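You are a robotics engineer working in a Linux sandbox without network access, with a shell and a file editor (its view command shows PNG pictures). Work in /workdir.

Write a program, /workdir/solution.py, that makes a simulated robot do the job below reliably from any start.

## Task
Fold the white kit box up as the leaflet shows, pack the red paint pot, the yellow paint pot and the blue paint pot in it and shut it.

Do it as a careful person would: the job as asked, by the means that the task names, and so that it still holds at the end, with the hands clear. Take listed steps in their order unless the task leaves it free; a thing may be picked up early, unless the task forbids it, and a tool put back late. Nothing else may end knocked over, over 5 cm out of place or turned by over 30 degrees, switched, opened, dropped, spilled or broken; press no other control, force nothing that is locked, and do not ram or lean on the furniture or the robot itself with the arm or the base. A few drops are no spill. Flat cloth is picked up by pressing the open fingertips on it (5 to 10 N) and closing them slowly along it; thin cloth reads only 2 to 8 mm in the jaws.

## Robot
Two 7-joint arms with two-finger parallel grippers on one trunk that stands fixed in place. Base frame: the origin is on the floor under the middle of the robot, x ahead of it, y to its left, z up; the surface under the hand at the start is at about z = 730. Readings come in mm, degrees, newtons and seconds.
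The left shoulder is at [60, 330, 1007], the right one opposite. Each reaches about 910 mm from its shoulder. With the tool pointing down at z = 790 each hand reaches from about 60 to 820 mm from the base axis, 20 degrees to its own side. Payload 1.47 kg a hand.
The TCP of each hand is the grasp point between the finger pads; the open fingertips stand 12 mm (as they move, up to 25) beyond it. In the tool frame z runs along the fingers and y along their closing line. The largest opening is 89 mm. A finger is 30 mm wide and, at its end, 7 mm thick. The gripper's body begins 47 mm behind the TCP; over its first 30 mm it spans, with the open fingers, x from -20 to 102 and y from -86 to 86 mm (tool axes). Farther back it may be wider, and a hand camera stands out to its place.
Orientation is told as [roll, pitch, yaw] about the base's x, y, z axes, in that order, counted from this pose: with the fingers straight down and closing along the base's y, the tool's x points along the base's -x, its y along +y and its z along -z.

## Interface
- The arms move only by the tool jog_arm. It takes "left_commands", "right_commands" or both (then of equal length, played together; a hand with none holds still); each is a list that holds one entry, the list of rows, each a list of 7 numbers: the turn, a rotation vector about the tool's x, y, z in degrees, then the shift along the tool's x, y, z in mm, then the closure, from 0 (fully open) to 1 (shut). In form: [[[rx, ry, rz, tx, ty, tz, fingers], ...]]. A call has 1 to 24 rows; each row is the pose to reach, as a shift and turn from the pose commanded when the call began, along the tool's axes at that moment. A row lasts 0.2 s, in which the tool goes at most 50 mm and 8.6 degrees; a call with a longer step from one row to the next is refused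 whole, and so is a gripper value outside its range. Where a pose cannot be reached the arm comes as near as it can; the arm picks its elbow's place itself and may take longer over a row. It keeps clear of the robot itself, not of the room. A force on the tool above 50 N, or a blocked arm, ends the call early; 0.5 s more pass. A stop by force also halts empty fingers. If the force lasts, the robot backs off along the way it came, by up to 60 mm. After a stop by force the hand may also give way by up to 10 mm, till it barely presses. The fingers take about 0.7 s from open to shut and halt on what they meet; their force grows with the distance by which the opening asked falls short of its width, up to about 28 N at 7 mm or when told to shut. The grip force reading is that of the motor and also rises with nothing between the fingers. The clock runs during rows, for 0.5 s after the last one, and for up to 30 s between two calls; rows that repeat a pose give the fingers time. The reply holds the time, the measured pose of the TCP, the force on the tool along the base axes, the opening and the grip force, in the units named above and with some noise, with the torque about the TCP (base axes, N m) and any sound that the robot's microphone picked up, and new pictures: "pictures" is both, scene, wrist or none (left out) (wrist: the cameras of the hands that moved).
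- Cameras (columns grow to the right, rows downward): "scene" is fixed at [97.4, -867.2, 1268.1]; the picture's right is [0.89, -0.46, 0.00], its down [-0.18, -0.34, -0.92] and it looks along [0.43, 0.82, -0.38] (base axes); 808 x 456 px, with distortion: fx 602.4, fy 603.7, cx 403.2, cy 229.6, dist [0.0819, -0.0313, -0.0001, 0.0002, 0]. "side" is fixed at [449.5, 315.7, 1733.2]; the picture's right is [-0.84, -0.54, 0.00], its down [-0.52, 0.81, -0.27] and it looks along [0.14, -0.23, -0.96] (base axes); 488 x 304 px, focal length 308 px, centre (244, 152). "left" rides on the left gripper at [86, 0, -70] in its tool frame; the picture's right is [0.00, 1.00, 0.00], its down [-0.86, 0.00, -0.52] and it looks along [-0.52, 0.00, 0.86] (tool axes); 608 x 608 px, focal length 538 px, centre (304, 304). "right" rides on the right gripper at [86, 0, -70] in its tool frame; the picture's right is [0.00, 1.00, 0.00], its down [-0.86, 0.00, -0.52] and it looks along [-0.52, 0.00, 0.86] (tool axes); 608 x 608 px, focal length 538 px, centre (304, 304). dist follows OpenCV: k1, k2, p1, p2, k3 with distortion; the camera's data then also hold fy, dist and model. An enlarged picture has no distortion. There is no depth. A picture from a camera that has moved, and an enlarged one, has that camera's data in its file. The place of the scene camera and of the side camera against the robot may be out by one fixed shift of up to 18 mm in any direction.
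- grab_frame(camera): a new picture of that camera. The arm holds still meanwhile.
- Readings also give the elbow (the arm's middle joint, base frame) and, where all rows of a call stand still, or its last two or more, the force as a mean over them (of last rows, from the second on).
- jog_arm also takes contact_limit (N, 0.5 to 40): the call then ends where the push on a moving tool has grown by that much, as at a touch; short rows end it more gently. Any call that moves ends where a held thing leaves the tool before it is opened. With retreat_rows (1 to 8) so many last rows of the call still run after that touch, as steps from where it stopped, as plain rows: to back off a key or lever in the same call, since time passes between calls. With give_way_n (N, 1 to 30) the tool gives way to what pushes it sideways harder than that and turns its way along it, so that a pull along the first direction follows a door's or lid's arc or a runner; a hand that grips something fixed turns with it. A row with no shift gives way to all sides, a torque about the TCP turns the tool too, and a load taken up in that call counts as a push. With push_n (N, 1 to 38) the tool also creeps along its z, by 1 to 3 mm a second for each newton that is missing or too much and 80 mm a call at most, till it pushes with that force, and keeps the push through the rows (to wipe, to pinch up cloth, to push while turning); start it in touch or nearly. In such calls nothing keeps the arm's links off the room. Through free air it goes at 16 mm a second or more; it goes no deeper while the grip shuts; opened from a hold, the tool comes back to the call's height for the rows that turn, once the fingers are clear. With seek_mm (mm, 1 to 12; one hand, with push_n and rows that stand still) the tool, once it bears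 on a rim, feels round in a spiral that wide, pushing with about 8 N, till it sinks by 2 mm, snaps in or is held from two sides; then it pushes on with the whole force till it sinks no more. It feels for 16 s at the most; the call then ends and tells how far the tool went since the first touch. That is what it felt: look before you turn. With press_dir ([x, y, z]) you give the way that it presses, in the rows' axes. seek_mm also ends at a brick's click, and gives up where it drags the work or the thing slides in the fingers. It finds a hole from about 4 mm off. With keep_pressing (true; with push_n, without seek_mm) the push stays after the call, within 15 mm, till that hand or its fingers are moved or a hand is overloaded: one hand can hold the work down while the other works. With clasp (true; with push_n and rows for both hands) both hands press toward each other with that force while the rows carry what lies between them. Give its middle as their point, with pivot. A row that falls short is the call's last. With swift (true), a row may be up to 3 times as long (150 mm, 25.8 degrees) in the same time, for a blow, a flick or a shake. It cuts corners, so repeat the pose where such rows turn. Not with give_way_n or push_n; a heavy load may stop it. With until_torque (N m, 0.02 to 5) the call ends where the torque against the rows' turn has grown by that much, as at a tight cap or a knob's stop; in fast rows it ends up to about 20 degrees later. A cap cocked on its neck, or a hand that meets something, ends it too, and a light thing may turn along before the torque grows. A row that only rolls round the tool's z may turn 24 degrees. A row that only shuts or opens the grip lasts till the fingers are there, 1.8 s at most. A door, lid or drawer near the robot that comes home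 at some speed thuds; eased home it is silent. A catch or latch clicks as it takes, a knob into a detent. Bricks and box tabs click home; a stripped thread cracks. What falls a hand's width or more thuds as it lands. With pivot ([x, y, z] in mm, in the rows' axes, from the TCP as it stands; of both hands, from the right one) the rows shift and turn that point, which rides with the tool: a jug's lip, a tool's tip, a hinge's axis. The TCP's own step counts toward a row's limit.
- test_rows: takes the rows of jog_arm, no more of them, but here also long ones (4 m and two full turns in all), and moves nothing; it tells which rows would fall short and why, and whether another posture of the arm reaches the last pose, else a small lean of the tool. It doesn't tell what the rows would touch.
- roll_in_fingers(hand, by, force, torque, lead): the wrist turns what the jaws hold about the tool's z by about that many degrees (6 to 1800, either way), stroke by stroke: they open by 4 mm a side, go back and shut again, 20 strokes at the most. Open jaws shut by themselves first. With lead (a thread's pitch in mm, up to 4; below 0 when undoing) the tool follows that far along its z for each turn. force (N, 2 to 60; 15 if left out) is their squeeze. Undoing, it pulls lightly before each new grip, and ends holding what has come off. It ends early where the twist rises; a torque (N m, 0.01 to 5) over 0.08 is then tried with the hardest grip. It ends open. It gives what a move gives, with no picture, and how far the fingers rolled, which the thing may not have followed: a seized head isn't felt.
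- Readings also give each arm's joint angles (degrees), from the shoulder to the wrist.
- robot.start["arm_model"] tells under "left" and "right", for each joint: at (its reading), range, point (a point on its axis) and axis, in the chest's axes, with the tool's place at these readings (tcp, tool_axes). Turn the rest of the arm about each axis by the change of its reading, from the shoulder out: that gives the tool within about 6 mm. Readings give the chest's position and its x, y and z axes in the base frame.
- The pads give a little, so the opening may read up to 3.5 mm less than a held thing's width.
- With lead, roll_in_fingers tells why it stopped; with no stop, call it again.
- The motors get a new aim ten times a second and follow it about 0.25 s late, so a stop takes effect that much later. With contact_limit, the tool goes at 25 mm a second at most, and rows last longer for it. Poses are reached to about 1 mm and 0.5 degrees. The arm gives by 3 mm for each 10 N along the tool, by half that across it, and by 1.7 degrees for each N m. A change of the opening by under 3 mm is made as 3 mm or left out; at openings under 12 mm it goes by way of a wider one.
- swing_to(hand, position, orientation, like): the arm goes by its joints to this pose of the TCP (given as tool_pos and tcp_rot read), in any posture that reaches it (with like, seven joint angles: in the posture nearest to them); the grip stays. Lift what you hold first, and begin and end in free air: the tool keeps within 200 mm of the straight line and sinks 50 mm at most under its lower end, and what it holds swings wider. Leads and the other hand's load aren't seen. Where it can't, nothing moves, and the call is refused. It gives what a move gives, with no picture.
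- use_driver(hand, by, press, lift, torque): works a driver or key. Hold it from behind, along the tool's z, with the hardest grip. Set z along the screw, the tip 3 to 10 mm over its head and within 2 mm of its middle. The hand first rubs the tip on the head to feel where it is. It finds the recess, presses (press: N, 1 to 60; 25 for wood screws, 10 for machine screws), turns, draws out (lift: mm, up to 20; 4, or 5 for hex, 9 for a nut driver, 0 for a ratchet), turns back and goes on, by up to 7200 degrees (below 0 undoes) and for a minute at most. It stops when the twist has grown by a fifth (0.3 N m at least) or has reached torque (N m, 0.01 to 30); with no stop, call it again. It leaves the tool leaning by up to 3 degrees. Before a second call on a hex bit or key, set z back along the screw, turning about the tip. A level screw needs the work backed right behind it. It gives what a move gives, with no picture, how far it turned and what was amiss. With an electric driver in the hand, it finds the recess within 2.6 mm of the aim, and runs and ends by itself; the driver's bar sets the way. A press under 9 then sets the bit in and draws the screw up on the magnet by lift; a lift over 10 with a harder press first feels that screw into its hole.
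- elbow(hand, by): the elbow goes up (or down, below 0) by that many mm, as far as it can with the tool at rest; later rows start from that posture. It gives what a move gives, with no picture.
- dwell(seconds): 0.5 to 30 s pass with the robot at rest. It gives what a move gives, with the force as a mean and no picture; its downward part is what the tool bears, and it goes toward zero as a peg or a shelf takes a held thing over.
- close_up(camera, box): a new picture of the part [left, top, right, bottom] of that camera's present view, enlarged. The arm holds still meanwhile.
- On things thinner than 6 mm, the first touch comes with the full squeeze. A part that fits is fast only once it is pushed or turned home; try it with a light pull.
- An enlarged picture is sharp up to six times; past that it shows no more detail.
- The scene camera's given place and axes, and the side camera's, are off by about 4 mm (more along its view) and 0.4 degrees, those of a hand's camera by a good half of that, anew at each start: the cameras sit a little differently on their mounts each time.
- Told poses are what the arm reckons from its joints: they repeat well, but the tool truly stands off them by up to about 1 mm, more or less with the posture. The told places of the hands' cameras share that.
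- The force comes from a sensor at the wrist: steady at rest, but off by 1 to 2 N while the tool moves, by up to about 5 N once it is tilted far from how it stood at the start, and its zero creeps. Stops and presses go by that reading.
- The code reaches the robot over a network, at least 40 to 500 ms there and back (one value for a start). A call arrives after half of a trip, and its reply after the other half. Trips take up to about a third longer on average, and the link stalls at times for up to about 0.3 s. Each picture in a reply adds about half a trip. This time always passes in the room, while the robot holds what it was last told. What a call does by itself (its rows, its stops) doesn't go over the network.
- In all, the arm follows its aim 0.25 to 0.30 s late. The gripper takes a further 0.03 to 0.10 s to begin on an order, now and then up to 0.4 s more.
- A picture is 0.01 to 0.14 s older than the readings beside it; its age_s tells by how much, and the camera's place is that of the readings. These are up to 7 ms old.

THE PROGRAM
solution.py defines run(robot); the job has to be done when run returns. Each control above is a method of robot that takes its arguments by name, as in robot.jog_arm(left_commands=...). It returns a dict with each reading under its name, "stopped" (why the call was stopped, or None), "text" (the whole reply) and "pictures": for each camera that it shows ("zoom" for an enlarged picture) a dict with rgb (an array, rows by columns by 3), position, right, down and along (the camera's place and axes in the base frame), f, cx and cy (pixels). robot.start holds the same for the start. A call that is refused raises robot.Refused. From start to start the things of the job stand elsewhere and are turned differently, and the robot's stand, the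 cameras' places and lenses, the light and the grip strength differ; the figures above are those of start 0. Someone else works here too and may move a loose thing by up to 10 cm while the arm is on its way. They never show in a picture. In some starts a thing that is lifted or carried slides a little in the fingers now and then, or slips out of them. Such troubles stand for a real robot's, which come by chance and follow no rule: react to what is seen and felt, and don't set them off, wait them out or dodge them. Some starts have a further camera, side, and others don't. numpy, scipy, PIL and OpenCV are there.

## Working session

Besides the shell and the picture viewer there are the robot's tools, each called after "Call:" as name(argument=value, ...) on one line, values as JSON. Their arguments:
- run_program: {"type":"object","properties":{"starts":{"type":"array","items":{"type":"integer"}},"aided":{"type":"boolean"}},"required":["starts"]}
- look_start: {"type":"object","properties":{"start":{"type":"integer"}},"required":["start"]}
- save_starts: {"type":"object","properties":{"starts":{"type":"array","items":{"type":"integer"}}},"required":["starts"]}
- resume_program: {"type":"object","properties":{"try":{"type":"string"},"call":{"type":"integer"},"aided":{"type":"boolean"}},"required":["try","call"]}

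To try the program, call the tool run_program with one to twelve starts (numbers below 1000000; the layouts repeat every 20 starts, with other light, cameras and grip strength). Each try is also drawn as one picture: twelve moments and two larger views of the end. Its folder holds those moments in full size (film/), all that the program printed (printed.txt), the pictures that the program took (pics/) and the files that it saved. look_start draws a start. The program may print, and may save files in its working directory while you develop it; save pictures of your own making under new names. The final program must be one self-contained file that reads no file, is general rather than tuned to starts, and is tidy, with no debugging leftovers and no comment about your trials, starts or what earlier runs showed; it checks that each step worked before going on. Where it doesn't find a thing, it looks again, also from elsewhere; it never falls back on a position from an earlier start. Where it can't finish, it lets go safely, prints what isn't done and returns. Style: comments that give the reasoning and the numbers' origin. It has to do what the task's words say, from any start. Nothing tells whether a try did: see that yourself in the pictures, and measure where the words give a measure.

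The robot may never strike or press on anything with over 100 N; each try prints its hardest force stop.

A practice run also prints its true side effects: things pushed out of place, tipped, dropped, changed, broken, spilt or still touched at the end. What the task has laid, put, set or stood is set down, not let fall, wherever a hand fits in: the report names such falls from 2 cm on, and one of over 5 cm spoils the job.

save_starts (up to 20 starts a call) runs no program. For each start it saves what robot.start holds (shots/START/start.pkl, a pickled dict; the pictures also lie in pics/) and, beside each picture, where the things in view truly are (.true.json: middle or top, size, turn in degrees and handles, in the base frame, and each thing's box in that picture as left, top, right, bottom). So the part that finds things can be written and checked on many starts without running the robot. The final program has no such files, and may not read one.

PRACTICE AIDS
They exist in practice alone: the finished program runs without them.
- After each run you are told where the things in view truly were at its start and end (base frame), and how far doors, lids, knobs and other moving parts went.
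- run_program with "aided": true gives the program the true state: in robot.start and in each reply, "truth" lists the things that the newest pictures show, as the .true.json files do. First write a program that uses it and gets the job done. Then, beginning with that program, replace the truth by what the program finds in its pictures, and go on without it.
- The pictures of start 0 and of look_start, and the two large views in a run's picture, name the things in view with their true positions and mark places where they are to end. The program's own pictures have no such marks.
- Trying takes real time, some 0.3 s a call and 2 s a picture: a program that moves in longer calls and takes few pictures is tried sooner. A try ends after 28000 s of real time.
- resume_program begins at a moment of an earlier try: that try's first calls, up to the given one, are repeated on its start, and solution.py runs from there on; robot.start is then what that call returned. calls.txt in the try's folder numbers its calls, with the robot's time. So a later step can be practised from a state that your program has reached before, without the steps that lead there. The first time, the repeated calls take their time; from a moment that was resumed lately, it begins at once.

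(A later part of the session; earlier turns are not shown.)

```bash
cd /workdir && cat dev/opts.py && cat dev/build.sh && wc -l dev/p*.py && cat dev/p1_arms.py
```

```text
USE_TRUTH=False; RESUME=None; LAST=8; TRIES=3
INJECT='''
_pw=press_wall
def press_wall(hand):
    if not _S.get('inj') and abs(hand.job.table.edge-400)<9:
        _S['inj']=1; raise Trouble('injected')
    return _pw(hand)
'''
#!/bin/bash
# build.sh [final]
cd /workdir
if [ "$1" = final ]; then cat dev/p1_arms.py dev/p2_sight.py dev/p2b_fit.py dev/p3_steps.py > solution.py; else cat dev/p1_arms.py dev/p2_sight.py dev/p2b_fit.py dev/p3_steps.py dev/h.py > solution.py; fi
python3 -m pyflakes solution.py 2>/dev/null | head; python3 -c "import ast;ast.parse(open('solution.py').read())"
  246 dev/p1_arms.py
  210 dev/p2_sight.py
  187 dev/p2b_fit.py
  842 dev/p3_steps.py
 1485 total
"""Fold the white kit box as its leaflet shows, pack the three paint pots and shut it.

Lengths are in mm, angles in degrees, forces in N.

The blank lies flat, so no flap can be gripped at first. One hand therefore pins the card to the
table while the other prises a flap up by its cut edge. A crease keeps only a little over half of
what it is bent by, so each is bent well past the angle at which it is to stay. The hand cameras
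fit a jointed model of the box before and after every step: that finds a box which has been moved,
and shows whether the step has worked.
"""
import re

import cv2
import numpy as np
from scipy.spatial.transform import Rotation

TABLE = 730.0                                   # height of the table top, as the task gives it
UP = np.array([0.0, 0.0, 1.0])


class Trouble(Exception):
    """A step has not worked."""


def turn(axis, degrees):
    axis = np.asarray(axis, float)
    return Rotation.from_rotvec(axis / np.linalg.norm(axis) * np.radians(degrees)).as_matrix()


def cos(degrees):
    return np.cos(np.radians(degrees))


def sin(degrees):
    return np.sin(np.radians(degrees))


# --------------------------------------------------------------------------------------- the arms

DOWN_POSE = np.diag([-1.0, 1.0, -1.0])          # the tool's axes at roll, pitch and yaw 0
OPENING = 88.9                                  # what the open fingers read
HALF_WIDE, HALF_THICK = 15.3, 6.0               # the two shut fingertips together, along tool x and y
TCP_TO_WRIST = 247.0                            # from the arm model, as are the next two
WRIST_OFFSET, WRIST_REACH = 76.0, 625.0         # the reach stops some 15 mm short of a straight arm
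LENS = np.array([86.0, 0.0, -70.0])             # a hand camera's place and line of sight, in tool axes
SIGHT = np.array([-0.5174, 0.0, 0.8557])
SIGHT_SLANT = 31.2                              # the angle between that line and the fingers
# Fitted to how far the tool yields when it presses on the table (N mm per radian).
JOINT_SPRINGS = 1e3 * np.array([2500.0, 1200.0, 750.0, 750.0, 2500.0, 2500.0, 2500.0])


def tip_length(width):
    """How far the fingertips stand beyond the TCP: they swing on links 55 mm long."""
    return np.sqrt(55.0 ** 2 - (width / 2 - 9.3) ** 2) - 29.7


class Hand:
    """One arm. A pose is (the middle between the fingertips, the tool's axes, the opening)."""

    def __init__(self, job, name):
        self.job, self.name = job, name
        self.side = 1 if name == "left" else -1
        self.shoulder = np.array([60.0, 330.0 * self.side, 1007.0])
        self.model = job.robot.start["arm_model"][name]
        self.width = float(np.clip(self.read("width"), 0.0, OPENING))
        self.mount = np.zeros(6)                # the camera's error on its mount: shift, turn
        self.unloaded = None                    # while it presses: where it would just hover
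        self.carrying = False
        self.sync()

    def read(self, what):
        return np.array(self.job.reply[f"{self.name}_{what}"], float)

    def force(self):
        return self.read("wrist_force")

    def measured(self):
        rotation = Rotation.from_euler("xyz", self.read("tcp_rot"), degrees=True).as_matrix()
        return self.read("tool_pos"), rotation @ DOWN_POSE

    def sync(self):
        """Rows count from the commanded pose; after a stop that is the measured one."""
        self.tcp, self.axes = self.measured()

    def tip(self):
        tcp, axes = self.measured()
        return tcp + axes[:, 2] * tip_length(self.width)

    def aim(self):
        return self.tcp + self.axes[:, 2] * tip_length(self.width)

    def links(self):
        """A point on each joint's axis, the axes' directions and the tip, from the arm model."""
        rotation, offset, points, directions = np.eye(3), np.zeros(3), [], []
        for point, axis, at, now in zip(self.model["point"], self.model["axis"], self.model["at"],
                                        self.read("joint angles")):
            points.append(rotation @ point + offset)
            directions.append(rotation @ axis)
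            step = turn(directions[-1], now - at)
            rotation, offset = step @ rotation, step @ (offset - points[-1]) + points[-1]
        tip = rotation @ (self.model["tcp"] + np.array(self.model["tool_axes"][2]) * tip_length(self.width))
        chest = np.array(self.job.robot.start["chest position"])
        return np.array(points) + chest, np.array(directions), tip + offset + chest

    def give(self):
        """How far the tip yields to a force (mm per N, base axes): joints and tool are springs."""
        points, directions, tip = self.links()
        levers = np.cross(directions, tip - points)
        return levers.T @ (levers / JOINT_SPRINGS[:, None]) + self.axes @ np.diag([0.17, 0.17, 0.3]) @ self.axes.T

    def lean_and_yaw(self, axes):
        """Split an orientation, counting the yaw the way round that the last joint can turn."""
        across = np.cross(-UP, axes[:, 2])
        lean = across / np.sinc(np.arccos(np.clip(-axes[2, 2], -1.0, 1.0)) / np.pi)
        upright = Rotation.from_rotvec(-lean).as_matrix() @ axes
        yaw = np.degrees(np.arctan2(-upright[0, 1], upright[1, 1]))
        return lean, self.side * ((self.side * yaw + 30.0) % 360.0 - 30.0)

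    def spread(self, way, step):
        """One pose for each row: at most `step` apart, and 7.4 degrees, so a call turns under 180."""
        rows, tcp, width = [], self.tcp, self.width
        lean, yaw = self.lean_and_yaw(self.axes)
        for tip, axes, to_width in way:
            to_tcp = tip - axes[:, 2] * tip_length(to_width)
            to_lean, to_yaw = self.lean_and_yaw(axes)
            angle = np.degrees(np.linalg.norm(to_lean - lean)) + abs(to_yaw - yaw)
            count = max(1, int(np.ceil(max(np.linalg.norm(to_tcp - tcp) / step, angle / 7.4))))
            for share in np.arange(1, count + 1) / count:
                rotation = Rotation.from_rotvec(lean + share * (to_lean - lean)).as_matrix()
                rows.append((tcp + share * (to_tcp - tcp),
                             rotation @ turn(UP, yaw + share * (to_yaw - yaw)) @ DOWN_POSE,
                             width + share * (to_width - width)))
            tcp, lean, yaw, width = to_tcp, to_lean, to_yaw, to_width
        return rows

    def go(self, way, step=30.0, settle=0, touch=None):
        """Pass through these poses, `step` mm a row, and stand for `settle` rows at the last.

        With `touch` (N) the move ends at a contact and returns True. Any stop slackens both arms,
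        so that is of no use while the other hand presses."""
        poses = self.spread(way, step)
        poses += poses[-1:] * settle
        while poses:
            part, poses = poses[:24], poses[24:]
            rows = [[*np.degrees(Rotation.from_matrix(self.axes.T @ axes).as_rotvec()).tolist(),
                     *(self.axes.T @ (tcp - self.tcp)).tolist(), float(np.clip(1 - width / OPENING, 0, 1))]
                    for tcp, axes, width in part]
            limit = {"contact_limit": touch} if touch else {}
            reply = self.job.call("jog_arm", **{f"{self.name}_commands": [rows]}, pictures="none", **limit)
            self.tcp, self.axes, self.width = part[-1]
            if reply["stopped"]:
                other = self.job.hands["right" if self.side > 0 else "left"]
                pressing = other.aim(), other.axes, other.width
                self.sync()
                other.sync()
                if "left the tool" not in reply["stopped"]:
                    if touch:
                        return True
                    raise Trouble(f"the {self.name} arm stopped: {reply['stopped']}")
                if self.carrying:
                    raise Trouble(f"what the {self.name} hand held has slipped from it")
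                # Card that springs away from half-open fingers counts as lost too: that is no harm.
                if other.unloaded is not None:
                    other.go([pressing], 8.0, settle=1)
                rest = part[int(re.search(r"row (\d+)", reply["stopped"])[1]) - 1:] + poses
                self.width = rest[0][2]
                poses = self.spread([(tcp + axes[:, 2] * tip_length(width), axes, width) for tcp, axes, width in rest], step)
            elif "out of reach" in reply["text"]:
                self.sync()
                raise Trouble(f"the {self.name} hand cannot reach its place")
        return False

    def shift(self, by, step=30.0, **options):
        return self.go([(self.aim() + by, self.axes, self.width)], step, **options)

    def grip(self, width, to_carry=False):
        """Open or shut the fingers with their tips kept in place."""
        self.carrying = False
        self.go([(self.aim(), self.axes, width)], settle=4)
        self.carrying = to_carry

    def travel(self, tip, axes, width, settle=0):
        """Go to a pose in free air, first rising over the box's walls."""
        here = self.aim()
        rise = [(here + (TABLE + 95.0 - here[2]) * UP, self.axes, self.width)] if here[2] < TABLE + 85.0 else []
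        self.go(rise + [(tip, axes, width)], 45.0, settle)

    def lean_to_reach(self, points, axes, wrist=(0.0, 0.0, -TCP_TO_WRIST - 24.5)):
        """Lean the tool toward its shoulder until the wrist is within reach at all these points."""
        for lean in np.arange(0.0, 41.0, 2.0):
            leant = turn(np.cross(UP, self.shoulder - points[0]), lean) @ axes
            arms = np.array(points) + leant @ wrist - self.shoulder
            along = arms @ leant[:, 2]
            if np.hypot(np.sqrt((arms ** 2).sum(1) - along ** 2) - WRIST_OFFSET, along).max() < WRIST_REACH:
                break
        return leant

    def face(self, target, axes, distance):
        """Aim the camera at a point from that distance, with the fingers open and out of the picture."""
        tcp = -distance * SIGHT - LENS
        axes = self.lean_to_reach([target], axes, tcp - [0.0, 0.0, TCP_TO_WRIST])
        tip = target + axes @ (tcp + [0.0, 0.0, tip_length(OPENING)])
        if np.linalg.norm(tip - self.aim()) > 25.0 or not np.allclose(axes, self.axes, atol=0.1):
            self.travel(tip, axes, OPENING, settle=2)

    def press(self, wanted):
        """From 4 mm over the card, press until the tool feels this force."""
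        free = self.force()
        self.unloaded = self.aim()
        self.shift(-6.5 * UP, 3.5, settle=1)
        for _ in range(7):
            felt = self.force() - free
            missing = wanted - felt
            if abs(missing[2]) < 0.12 * wanted[2] + 0.8 and np.hypot(*missing[:2]) < 2.5:
                return
            self.shift(-self.give() @ missing if felt[2] > 1.5 else -2.5 * UP, 5.0, settle=1)
        if (self.force() - free)[2] < 0.7 * wanted[2]:
            raise Trouble("the card gives way under the holding hand")

    def unpress(self):
        """Take the load off the way it was put on, so that the fingers do not drag the card."""
        if self.unloaded is not None:
            spot, self.unloaded = self.unloaded, None
            self.go([(spot, self.axes, self.width), (spot + 8.0 * UP, self.axes, self.width)], 5.0)


class Place:
    """Axes on the table: u points away from the robot, v toward the working hand's side, z up.

    For the right hand they are mirrored, so one description of a move serves either hand."""

    def __init__(self, job, centre, yaw, side):
        self.origin, self.side = np.array([centre[0], centre[1], TABLE]), side
        self.axes = turn(UP, yaw) @ np.diag([1.0, side, 1.0])
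        self.u, self.v = self.axes[:, 0], self.axes[:, 1]
        self.worker, self.holder = (job.hands[name] for name in ("left", "right")[::side])

    def point(self, u, v, z=0.0):
        return self.origin + self.axes @ np.array([u, v, z], float)

    def tool(self, yaw, lean_v=0.0, lean_u=0.0):
        """Yaw 0 has the camera toward the robot, 90 toward -v; leans tip the wrist toward +v and +u."""
        rotation = turn([0, 1, 0], lean_u) @ turn([1, 0, 0], -lean_v) @ turn(UP, yaw)
        return self.axes @ rotation @ DOWN_POSE @ np.diag([1.0, self.side, 1.0])
```

```bash
cd /workdir && cat dev/p3_steps.py | head -420
```

```text
# ------------------------------------------------------------------------- looking, holding, sliding

class Job:
    """The robot and what it knows of the table."""

    def __init__(self, robot):
        self.robot, self.reply = robot, robot.start
        self.hands = {name: Hand(self, name) for name in ("left", "right")}
        self.box = self.table = None
        self.pots = {}
        self.unsure = {}        # creases worked since the last look, and the angles expected of them

    def call(self, control, **arguments):
        try:
            self.reply = getattr(self.robot, control)(**arguments)
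        except self.robot.Refused as refusal:
            raise Trouble(f"{control} was refused: {refusal}") from refusal
        return self.reply

    def place(self, side):
        return Place(self, self.box.centre, self.box.yaw, side)


def overlook(job, side, spot=None):
    """A picture from high over one hand's half of the table; it covers 700 mm square."""
    place = Place(job, spot or (530.0, 300.0 if side > 0 else -180.0), 0.0, side)
    place.worker.face(place.origin, place.tool(90, SIGHT_SLANT), 620.0)
    return Picture(place.worker)


def watch(place, from_afar=False):
    """The working hand looks at the box from its own side, clear of the other hand."""
    if from_afar:
        place.worker.face(place.point(0, 215), place.tool(90, 52), 430.0)
    else:
        place.worker.face(place.point(0, 92), place.tool(90, 35), 400.0)


def look(job, hand):
    """Find the box anew, and measure the creases that have been worked. Returns how far it has gone."""
    before = job.box
    box = fit_box(Picture(hand), before, job.unsure)
    if box is None:
        place = job.place(hand.side)
        hand.face(place.point(0, 60), place.tool(90, 42), 580.0)
        box = fit_box(Picture(hand), before, {**before.angles, **job.unsure})
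    if box is None:
        raise Trouble("the box is not to be seen")
    job.box, job.unsure = box, {}
    return box.distance(before)


def approach(job, side, hover, from_afar=False):
    """Bring the holding hand to hover(place); the other sees that the box is still there then."""
    place = job.place(side)
    watch(place, from_afar)
    place.holder.travel(*hover(place))
    if look(job, place.worker) > 20.0:
        raise Trouble("the box has been moved")
    return job.place(side)


def hold(job, side, u, v, newtons, against=(0, 0)):
    """Pin the card to the table at (u, v) with the shut fingers, leaning away from the other hand.

    The finger is also braced against a push that will come from that direction, which doubles
    what friction holds."""
    def hover(place):
        # The 2 degrees keep the tip from landing dead flat, which jolts.
        axes = place.holder.lean_to_reach([place.point(u, v), place.point(u, v - 10, 90)], place.tool(180, -30, -2))
        return place.point(u, v - 10, 85), axes, 0.0

    place = approach(job, side, hover, from_afar=v > LID_V)
    hand = place.holder
    low = CARD + HALF_WIDE * abs(hand.axes[2, 0]) + HALF_THICK * abs(hand.axes[2, 1])
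    if hand.go([(place.point(u, v, low + 4), hand.axes, 0.0)], touch=6.0):
        raise Trouble("something is in the holding hand's way")
    # An arm that is 40 mm from its aim counts as blocked.
    newtons = min(newtons, 29.0 / np.linalg.norm(hand.give() @ UP))
    hand.press(newtons * UP - 0.22 * newtons * (against[0] * place.u + against[1] * place.v))
    if look(job, place.worker) > 20.0:
        raise Trouble("the box has been moved")
    return job.place(side)


def release(hand):
    hand.unpress()
    hand.shift(75.0 * UP)


def pinch(job, side, spot, tool, least):
    """The holding hand takes a standing wall between its pads; `least` is what that must read."""
    place = approach(job, side, lambda at: (at.point(*spot) + 65.0 * UP, at.tool(tool[0]), 32.0), from_afar=True)
    hand = place.holder
    hand.go([(place.point(*spot) + 45.0 * UP, place.tool(*tool), 32.0)])
    if hand.go([(place.point(*spot), hand.axes, 32.0)], touch=5.0):
        raise Trouble("the fingers have landed on the wall")
    hand.grip(0.0, to_carry=True)
    if not least < hand.read("width") < least + 9.0:
        raise Trouble("the fingers have missed the wall")
    return place


def pinch_front(job):
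    """From the robot's side, which leaves the room over the box to the lid."""
    return pinch(job, job.box.side, (-15, -83, 31), (180, 0, -45), 5.0)


def unpinch(hand, width=30.0):
    """Leaning and turning in one move can flip the wrist, so the hand then comes upright."""
    hand.grip(width)
    hand.shift(72.0 * UP)
    upright = turn(UP, hand.lean_and_yaw(hand.axes)[1]) @ DOWN_POSE
    hand.go([(hand.aim(), hand.lean_to_reach([hand.aim()], upright), width)])


def way_to(box, centre):
    """The box's poses, 16 mm apart, on its way to stand square at that spot."""
    goal = box.moved(centre, 0.0)
    return [box.moved(box.centre + share * (goal.centre - box.centre), (1 - share) * box.yaw)
            for share in np.linspace(0.0, 1.0, int(box.distance(goal) / 16.0) + 2)]


def slide(job, take_hold, centre):
    """Slide the box over the table, by a wall, to stand square at that spot."""
    for _ in range(3):
        if job.box.distance(job.box.moved(centre, 0.0)) < 18.0:
            return
        place = take_hold(job)
        hand, way = place.holder, way_to(job.box, centre)
        turns = [turn(UP, box.yaw - job.box.yaw) for box in way]
        hand.go([(np.append(box.centre, TABLE) + rotation @ (hand.aim() - place.origin), rotation @ hand.axes, 0.0)
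                 for box, rotation in zip(way, turns)])
        job.box = way[-1]
        job.unsure = {name: job.box.angles[name] for name in ("near side", "far side")}
        unpinch(hand)
        watch(job.place(place.side), from_afar=True)
        look(job, place.worker)
    raise Trouble("the box does not follow the hand")


def stations(job):
    """Where the box is to stand for its walls, and where for its lid.

    Along x: with its base just on the table, no nearer than the elbows can fold (430), and with
    200 mm free behind it for a hand. Along y: so that an upright hand, which reaches 690 mm,
    gets behind the far side and the far wing, and the other hand across to hold the card."""
    x = max(job.table.edge + 115.0, min(430.0, job.table.back - 200.0))
    aside = np.sqrt(max(690.0 ** 2 - (x + 105.0) ** 2, 100.0 ** 2))
    return (x, 190.0), (x, 30.0 if job.box.side > 0 else min(190.0, aside - 62.0))


# ----------------------------------------------------------------------------------------- folding

class Edge:
    """The shut fingers, narrow side first, at the cut edge of a flap that lies on the table.

    `a` counts from the crease out to the fingers' leading face. Only this side bites on the edge:
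    the pads and the fingers' backs slope, and ride up over it."""

    def __init__(self, hand, crease, out, length, axes):
        self.hand, self.crease, self.out, self.length = hand, crease, out, length
        self.across = np.cross(UP, out)
        self.axes = turn(self.across, -1.2) @ turn(out, 1.2) @ axes        # a corner leads, never a face
        self.floor, self.free = 0.0, hand.force()

    def at(self, a, z, bias=0.0):
        return self.crease + self.out * (a + HALF_WIDE) + UP * z + bias, self.axes, 0.0

    def where(self):
        tip = self.hand.tip() - self.crease
        return tip @ self.out - HALF_WIDE, tip[2]

    def push(self):
        return (self.hand.force() - self.free) @ self.out

    def lower(self, a, z):
        """Go down to that height, gently since a quick landing jolts. Returns the height aimed at:
        close to its shoulder, the arm stands up to 4 mm off its aim."""
        self.hand.go([self.at(a, z + 8)], 20, settle=2)
        self.free = self.hand.force()
        z -= self.where()[1] - (z + 8)
        self.hand.go([self.at(a, z + over) for over in (5, 3, 2, 1, 0)], settle=1)
        return z

    def feel_floor(self):
        """The card is 2.7 mm thick and the arm true to 1 mm, so the height is taken by touch."""
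        a = self.length - 2 * HALF_WIDE - 8.0
        self.hand.travel(*self.at(a, 90))
        self.lower(a, 0.5)
        self.floor = self.where()[1] - CARD
        self.hand.go([self.at(a, 10), self.at(self.length + 8, 10)], 20)

    def load(self, edge, z, newtons):
        """Go down beside the edge and push on it. Returns where it is and how far the arm yields."""
        hand = self.hand
        hand.go([self.at(edge - 1.5, self.lower(edge + 8, z))], 4.0, settle=1)
        for _ in range(7):
            if self.push() > newtons - 1.8:
                return self.where()[0], hand.aim() - hand.tip()
            if self.push() < 2.0:
                hand.shift(-3.0 * self.out, settle=1)
            else:
                drag = (hand.force() - self.free) @ self.across * self.across
                hand.shift(-hand.give() @ (1.1 * (newtons - self.push()) * self.out - drag), 3.0, settle=1)
        raise Trouble("the fingers do not find the card's edge")

    def prise(self, aside):
        """Lift a short flap to 50 degrees. Returns how far its crease is from where it was seen.

        An unbroken crease resists with 5 N at the edge, and friction there is about 0.45: with
        15 N of push the edge rides up on the fingertip. It slips off near 20 degrees, but then
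        stays far enough up for the finger's side to bear on it."""
        hand, length, edge, crease = self.hand, self.length, self.length, self.crease
        for newtons in (15.0, 17.0, 19.0):
            self.crease = crease
            edge, bias = self.load(edge, self.floor - 0.6, newtons)
            give = hand.give()
            hand.go([self.at(edge - length * (1 - cos(t)), self.floor + length * sin(t),
                             bias - give @ (newtons * (cos(t) - 1) * self.out + (newtons * sin(t) - min(0.26 * t, 5.0)) * UP))
                     for t in np.linspace(0, 34, 8)[1:]])
            hand.go([self.at(edge + 8, 0.4 * length), self.at(edge + 8, 9, aside)], 10)
            self.crease = crease + aside
            edge, bias = self.load(edge - 1, self.floor + 1, newtons - 7)
            offset = edge - length * cos(9.6)
            hand.go([self.at(offset + length * cos(t), self.floor + 1 + length * (sin(t) - sin(6)), bias)
                     for t in np.linspace(6, 50, 9)[1:]], settle=1)
            if self.push() > 2.0:
                return offset
            hand.go([self.at(edge + 9, self.where()[1] + 3), self.at(edge + 9, 9)], 15)
        raise Trouble("the flap slips off the fingers")

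    def sweep(self, offset, start, angle, seconds):
        """Carry a raised flap on to that angle, let the crease relax there, and leave it."""
        radius, give = 0.79 * self.length, self.hand.give()

        def on(t):
            bias = -3.5 * give @ (sin(t) * self.out - cos(t) * UP)      # a broken crease resists with 3.5 N
            if t < 90:      # the finger's side bears on the edge; from upright on, its tip on the face
                return self.at(offset + self.length * cos(t) + CARD / 2 * sin(t),
                               min(radius, self.length * sin(t) - 7), bias)
            return self.at(offset + radius * cos(t) + CARD / 2 * sin(t), radius * sin(t) + CARD / 2 * (1 - cos(t)), bias)

        self.hand.go([on(t) for t in np.linspace(start, angle, 12)], settle=1)
        self.hand.job.call("dwell", seconds=seconds)
        self.hand.go([on(t) for t in np.linspace(angle, 70, 6)[1:]] + [self.at(offset + 0.6 * self.length, 95)], 25)


# name: where the card is held, where the crease is worked, how far the fingers step along it once
# the flap is up (away from the holder, or toward the middle), the way the flap points, its length,
# the tool's yaw (camera over the card, save where the holder is), the angle to bend it to, the
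# seconds to keep it there, and the least angle at which it has to stay.
# The sides can go no farther, since their ears then meet the card; they stay at 84. The wings stay
# at 95 and so slip into the box. The flap stays at 55: the lid has no catch, and only a flap that
# springs against the front wall keeps it down.
FLAPS = {
    "near side": ((10, -55), (-SIDE_U, 5), 35, (-1, 0), 53.0, 180, 146, 8.0, 76),
    "far side": ((-30, -55), (SIDE_U, 5), 35, (1, 0), 53.0, 0, 146, 8.0, 76),
    "flap": ((0, 195), (0, FLAP_V), 0, (0, 1), 45.7, 270, 100, 0.5, 44),
    "far wing": ((-35, 195), (WING_U, 268), -12, (1, 0), 44.6, 0, 166, 3.0, 88),
    "near wing": ((35, 195), (-WING_U, 268), -12, (-1, 0), 44.6, 180, 166, 3.0, 88),
}


def fold_flap(job, name):
    """Stand up a side, a wing or the lid's flap."""
    held, crease, aside, out, length, yaw, angle, seconds, least = FLAPS[name]
    on_lid = held[1] > LID_V
    # The left hand works the sides, unless the elbow would have to fold to less than 230 mm.
    cramped = np.linalg.norm(job.box.points([(-175.0, 0.0)])[0, :2] - job.hands["left"].shoulder[:2]) < 230.0
    side = job.box.side if on_lid else -1 if cramped and name == "near side" else 1
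    place = hold(job, side, *held, 33.0, out)
    for _ in range(3):
        edge = Edge(place.worker, place.point(*crease), out[0] * place.u + out[1] * place.v, length, place.tool(yaw))
        start, job.unsure = job.box.angles[name], {name: least + 7.0}
        if start < 35.0:
            edge.feel_floor()
            edge.sweep(edge.prise(aside * place.v), 60.0, angle, seconds)
        elif start < least:
            edge.crease = edge.crease + aside * place.v
            place.worker.travel(*edge.at(length * cos(start) + 12, 90))
            place.worker.go([edge.at(length * cos(start) + 12, length * sin(start) - 14)], 20)
            edge.sweep(0.0, start, angle + 3.0, seconds + 2.0)
        watch(place, on_lid)
        look(job, place.worker)
        if job.box.angles[name] >= least:
            return release(place.holder)
        place = job.place(side)
    raise Trouble(f"the {name} stays at {job.box.angles[name]:.0f} degrees")


def fingertip(axes):
    """The corners of the shut fingers' lowest 20 mm, from their tip."""
    sections = ((HALF_WIDE, HALF_THICK, 0), (HALF_WIDE, HALF_THICK, 20), (8, 12.5, 8.5), (8, 12.5, 20))
    return np.array([(x * wide, y * thick, -up) for wide, thick, up in sections for x in (1, -1) for y in (1, -1)]) @ axes.T


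def sweep_ear(place, sign):
    """Swing an ear round to 167 degrees, so that it stays at about 88: any farther in, and the
    inner wall would come down on its top edge.

    The fingers lean away from the holder and push low down: a push near the top would tip the
    side inward and wedge the ear's lower corner on the card."""
    hand = place.worker
    axes = hand.lean_to_reach([place.point(sign * 145, 130, 13), place.point(sign * 75, 40, 13)], place.tool(270, 20))

    def on(t, clear=0.0):
        along, normal = place.axes @ [-sign * sin(t), cos(t), 0], place.axes @ [sign * cos(t), sin(t), 0]
        # The crease resists most at first, so the fingers begin far out on the ear.
        spot = place.point(sign * (SIDE_U + 1.5), EAR_V, 13) + (46.0 - t / 20.0) * along
        return spot + normal * (CARD / 2 + clear - (fingertip(axes) @ normal).min()), axes, 0.0

    first = on(-10, 20.0)                       # the ear may be bent back, and its side lean out
    hand.travel(first[0] + 75.0 * UP, axes, 0.0)
    hand.go([first], 20)
    if np.linalg.norm(hand.tip() - first[0]) > 4.0:
        raise Trouble("the fingers have landed on an ear")
    hand.go([on(t, -1.0) for t in np.linspace(0, 167, 18)], 25, settle=4)
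    back = [on(t) for t in np.linspace(167, 80, 6)[1:]]
    hand.go(back + [(back[-1][0] + 75.0 * UP, axes, 0.0)], 25)


def fold_ears(job, end):
    """Fold in the two ears at the "back" or "front"."""
    side = job.box.side if end == "back" else -job.box.side
    # An ear's 5 N would turn the box about a lighter hold, or one farther from it.
    place = hold(job, side, 0, -25, 32.0)
    for which, sign in SIGNS.items():
        name = f"{which} {end} ear"
        if job.box.angles[name] < 75.0:
            job.unsure = {f"{which} side": 76.0, name: 88.0}
            sweep_ear(job.place(side), sign)
            watch(place)
            look(job, place.worker)
        if job.box.angles[name] < 75.0:
            raise Trouble(f"the {name} does not stay in")
    release(place.holder)


def square_sides(job, place):
    """Folding the ears pushes the sides out, and their creases let them stay so: push them back."""
    hand = place.worker
    for which, sign in SIGNS.items():
        if job.box.angles[f"{which} side"] > 81.0:
            continue
        job.unsure[f"{which} side"] = 85.0
        out = sign * place.u
        axes = hand.lean_to_reach([place.point(sign * 140, -20, 30)], place.tool(180))
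        spot = place.point(sign * SIDE_U, 40, 38) - out * (fingertip(axes) @ out).min()
        hand.travel(spot + 30.0 * out + 55.0 * UP, axes, 0.0)
        hand.go([(spot + 30.0 * out, axes, 0.0)])
        hand.go([(spot, axes, 0.0)], 8, settle=1)
        hand.go([(spot + 15.0 * out, axes, 0.0), (spot + 15.0 * out + 55.0 * UP, axes, 0.0)], 25)
    watch(place)
    look(job, hand)
    if min(job.box.angles["near side"], job.box.angles["far side"]) < 78.0:
        raise Trouble("a side stands too far out for the front wall")


def prise_front(place):
    """Lift the long front flap's edge some 20 mm. Returns the place of the front wall's crease.

    Pushed end on, the flap buckles at the wall top with the front wall still flat, so the edge
    is led round that crease, the push growing from 11 to 17 N as friction allows."""
    hand, length = place.worker, WALL_HIGH + WALL_TOP + INNER_WALL
    edge = Edge(hand, place.point(0, WALL_V), place.v, length, place.tool(90))
    edge.feel_floor()
    end, bias = edge.load(length, edge.floor - 0.6, 10.0)
    give, push = hand.give(), edge.push()

    def on(t, newtons):
        a = WALL_HIGH + WALL_TOP * cos(t / 2) + INNER_WALL * cos(t) + CARD / 2 * sin(t)
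        z = WALL_TOP * sin(t / 2) + INNER_WALL * sin(t) + CARD / 2 * (1 - cos(t))
        slope = t - min(t / 3, 17.0)
        force = (newtons * cos(slope) - push) * edge.out + newtons * sin(slope) * UP
        return edge.at(end - length + a, edge.floor + z, bias - give @ force)

    hand.go([on(*point) for point in ((3, 11), (8, 13), (14, 15), (20, 16), (27, 17), (34, 17), (41, 17),
                                      (48, 16), (55, 15), (62, 15))], 8, settle=1)
    lifted = edge.push() > 2.5
    hand.go([on(55, 6), edge.at(100, 42), edge.at(125, 42), edge.at(125, 60)], 12)
    if not lifted:
        raise Trouble("the front flap slips off the fingers")
    return edge.crease + edge.out * (end - length + 0.8) + UP * edge.floor


# Ways of the inner fingertip: out from the front wall's crease, up, the tool's lean, the opening.
# The leaning fingers go under the flap and raise it. They rise steeply at first, since its edge may
# catch on the step in a finger's back, 14 mm above the tip, and must then be able to follow.
GO_UNDER = ((106, 6, 37, 0), (99, 21, 37, 0), (90, 31, 37, 0))
STAND_UP = ((78, 41, 37, 0), (62, 54, 37, 0), (42, 66, 37, 0), (20, 78, 37, 0), (0, 84, 37, 0),
            (-18, 84, 37, 20), (-32, 76, 37, 40), (-40, 66, 37, 55))
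# A wall that has been up before leans at 40 to 50 degrees; the outer finger alone stands it up.
STAND_UP_AGAIN = ((60, 100, 37, 85), (60, 80, 37, 85), (-64, 80, 37, 85))
# Astride the wall, the outer finger keeps it upright while the inner one draws the inner wall down.
ROLL_OVER = ((-43, 56, 37, 56), (-43, 47, 30, 51), (-39, 38, 21, 44), (-33, 30, 12, 36), (-26, 26, 4, 28),
             (-18, 26, 0, 20))


def roll_over(place, flat):
    """Raise the front wall and turn its inner wall in. Ends with the wall between the fingers."""
    hand = place.worker
    # 35 mm off the middle, where the palm comes to lie once the hand leans along the wall.
    crease = (prise_front(place) if flat else place.point(0, WALL_V)) + 35.0 * place.u

    def poses(*way):
        return [(crease + place.v * (a + width / 2 * cos(lean)) + UP * (z - width / 2 * sin(lean)),
                 place.tool(180, lean), width) for a, z, lean, width in way]

    if flat:
        hand.go(poses((128, 60, 37, 0), (128, 6, 37, 0)), 20, settle=1)
        free = hand.force()
        hand.go(poses(*GO_UNDER), 8)
        if np.linalg.norm(hand.force() - free) > 14.0:
            raise Trouble("the fingers have not got under the front flap")
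    hand.go(poses(*(STAND_UP if flat else STAND_UP_AGAIN)), 10 if flat else 20, settle=1)
    hand.go(poses(*ROLL_OVER), 10, settle=1)
    if np.linalg.norm(hand.tip() - hand.aim()) > 16.0:
        raise Trouble("the inner wall does not go down")
    middle = crease - 3.5 * place.v
```

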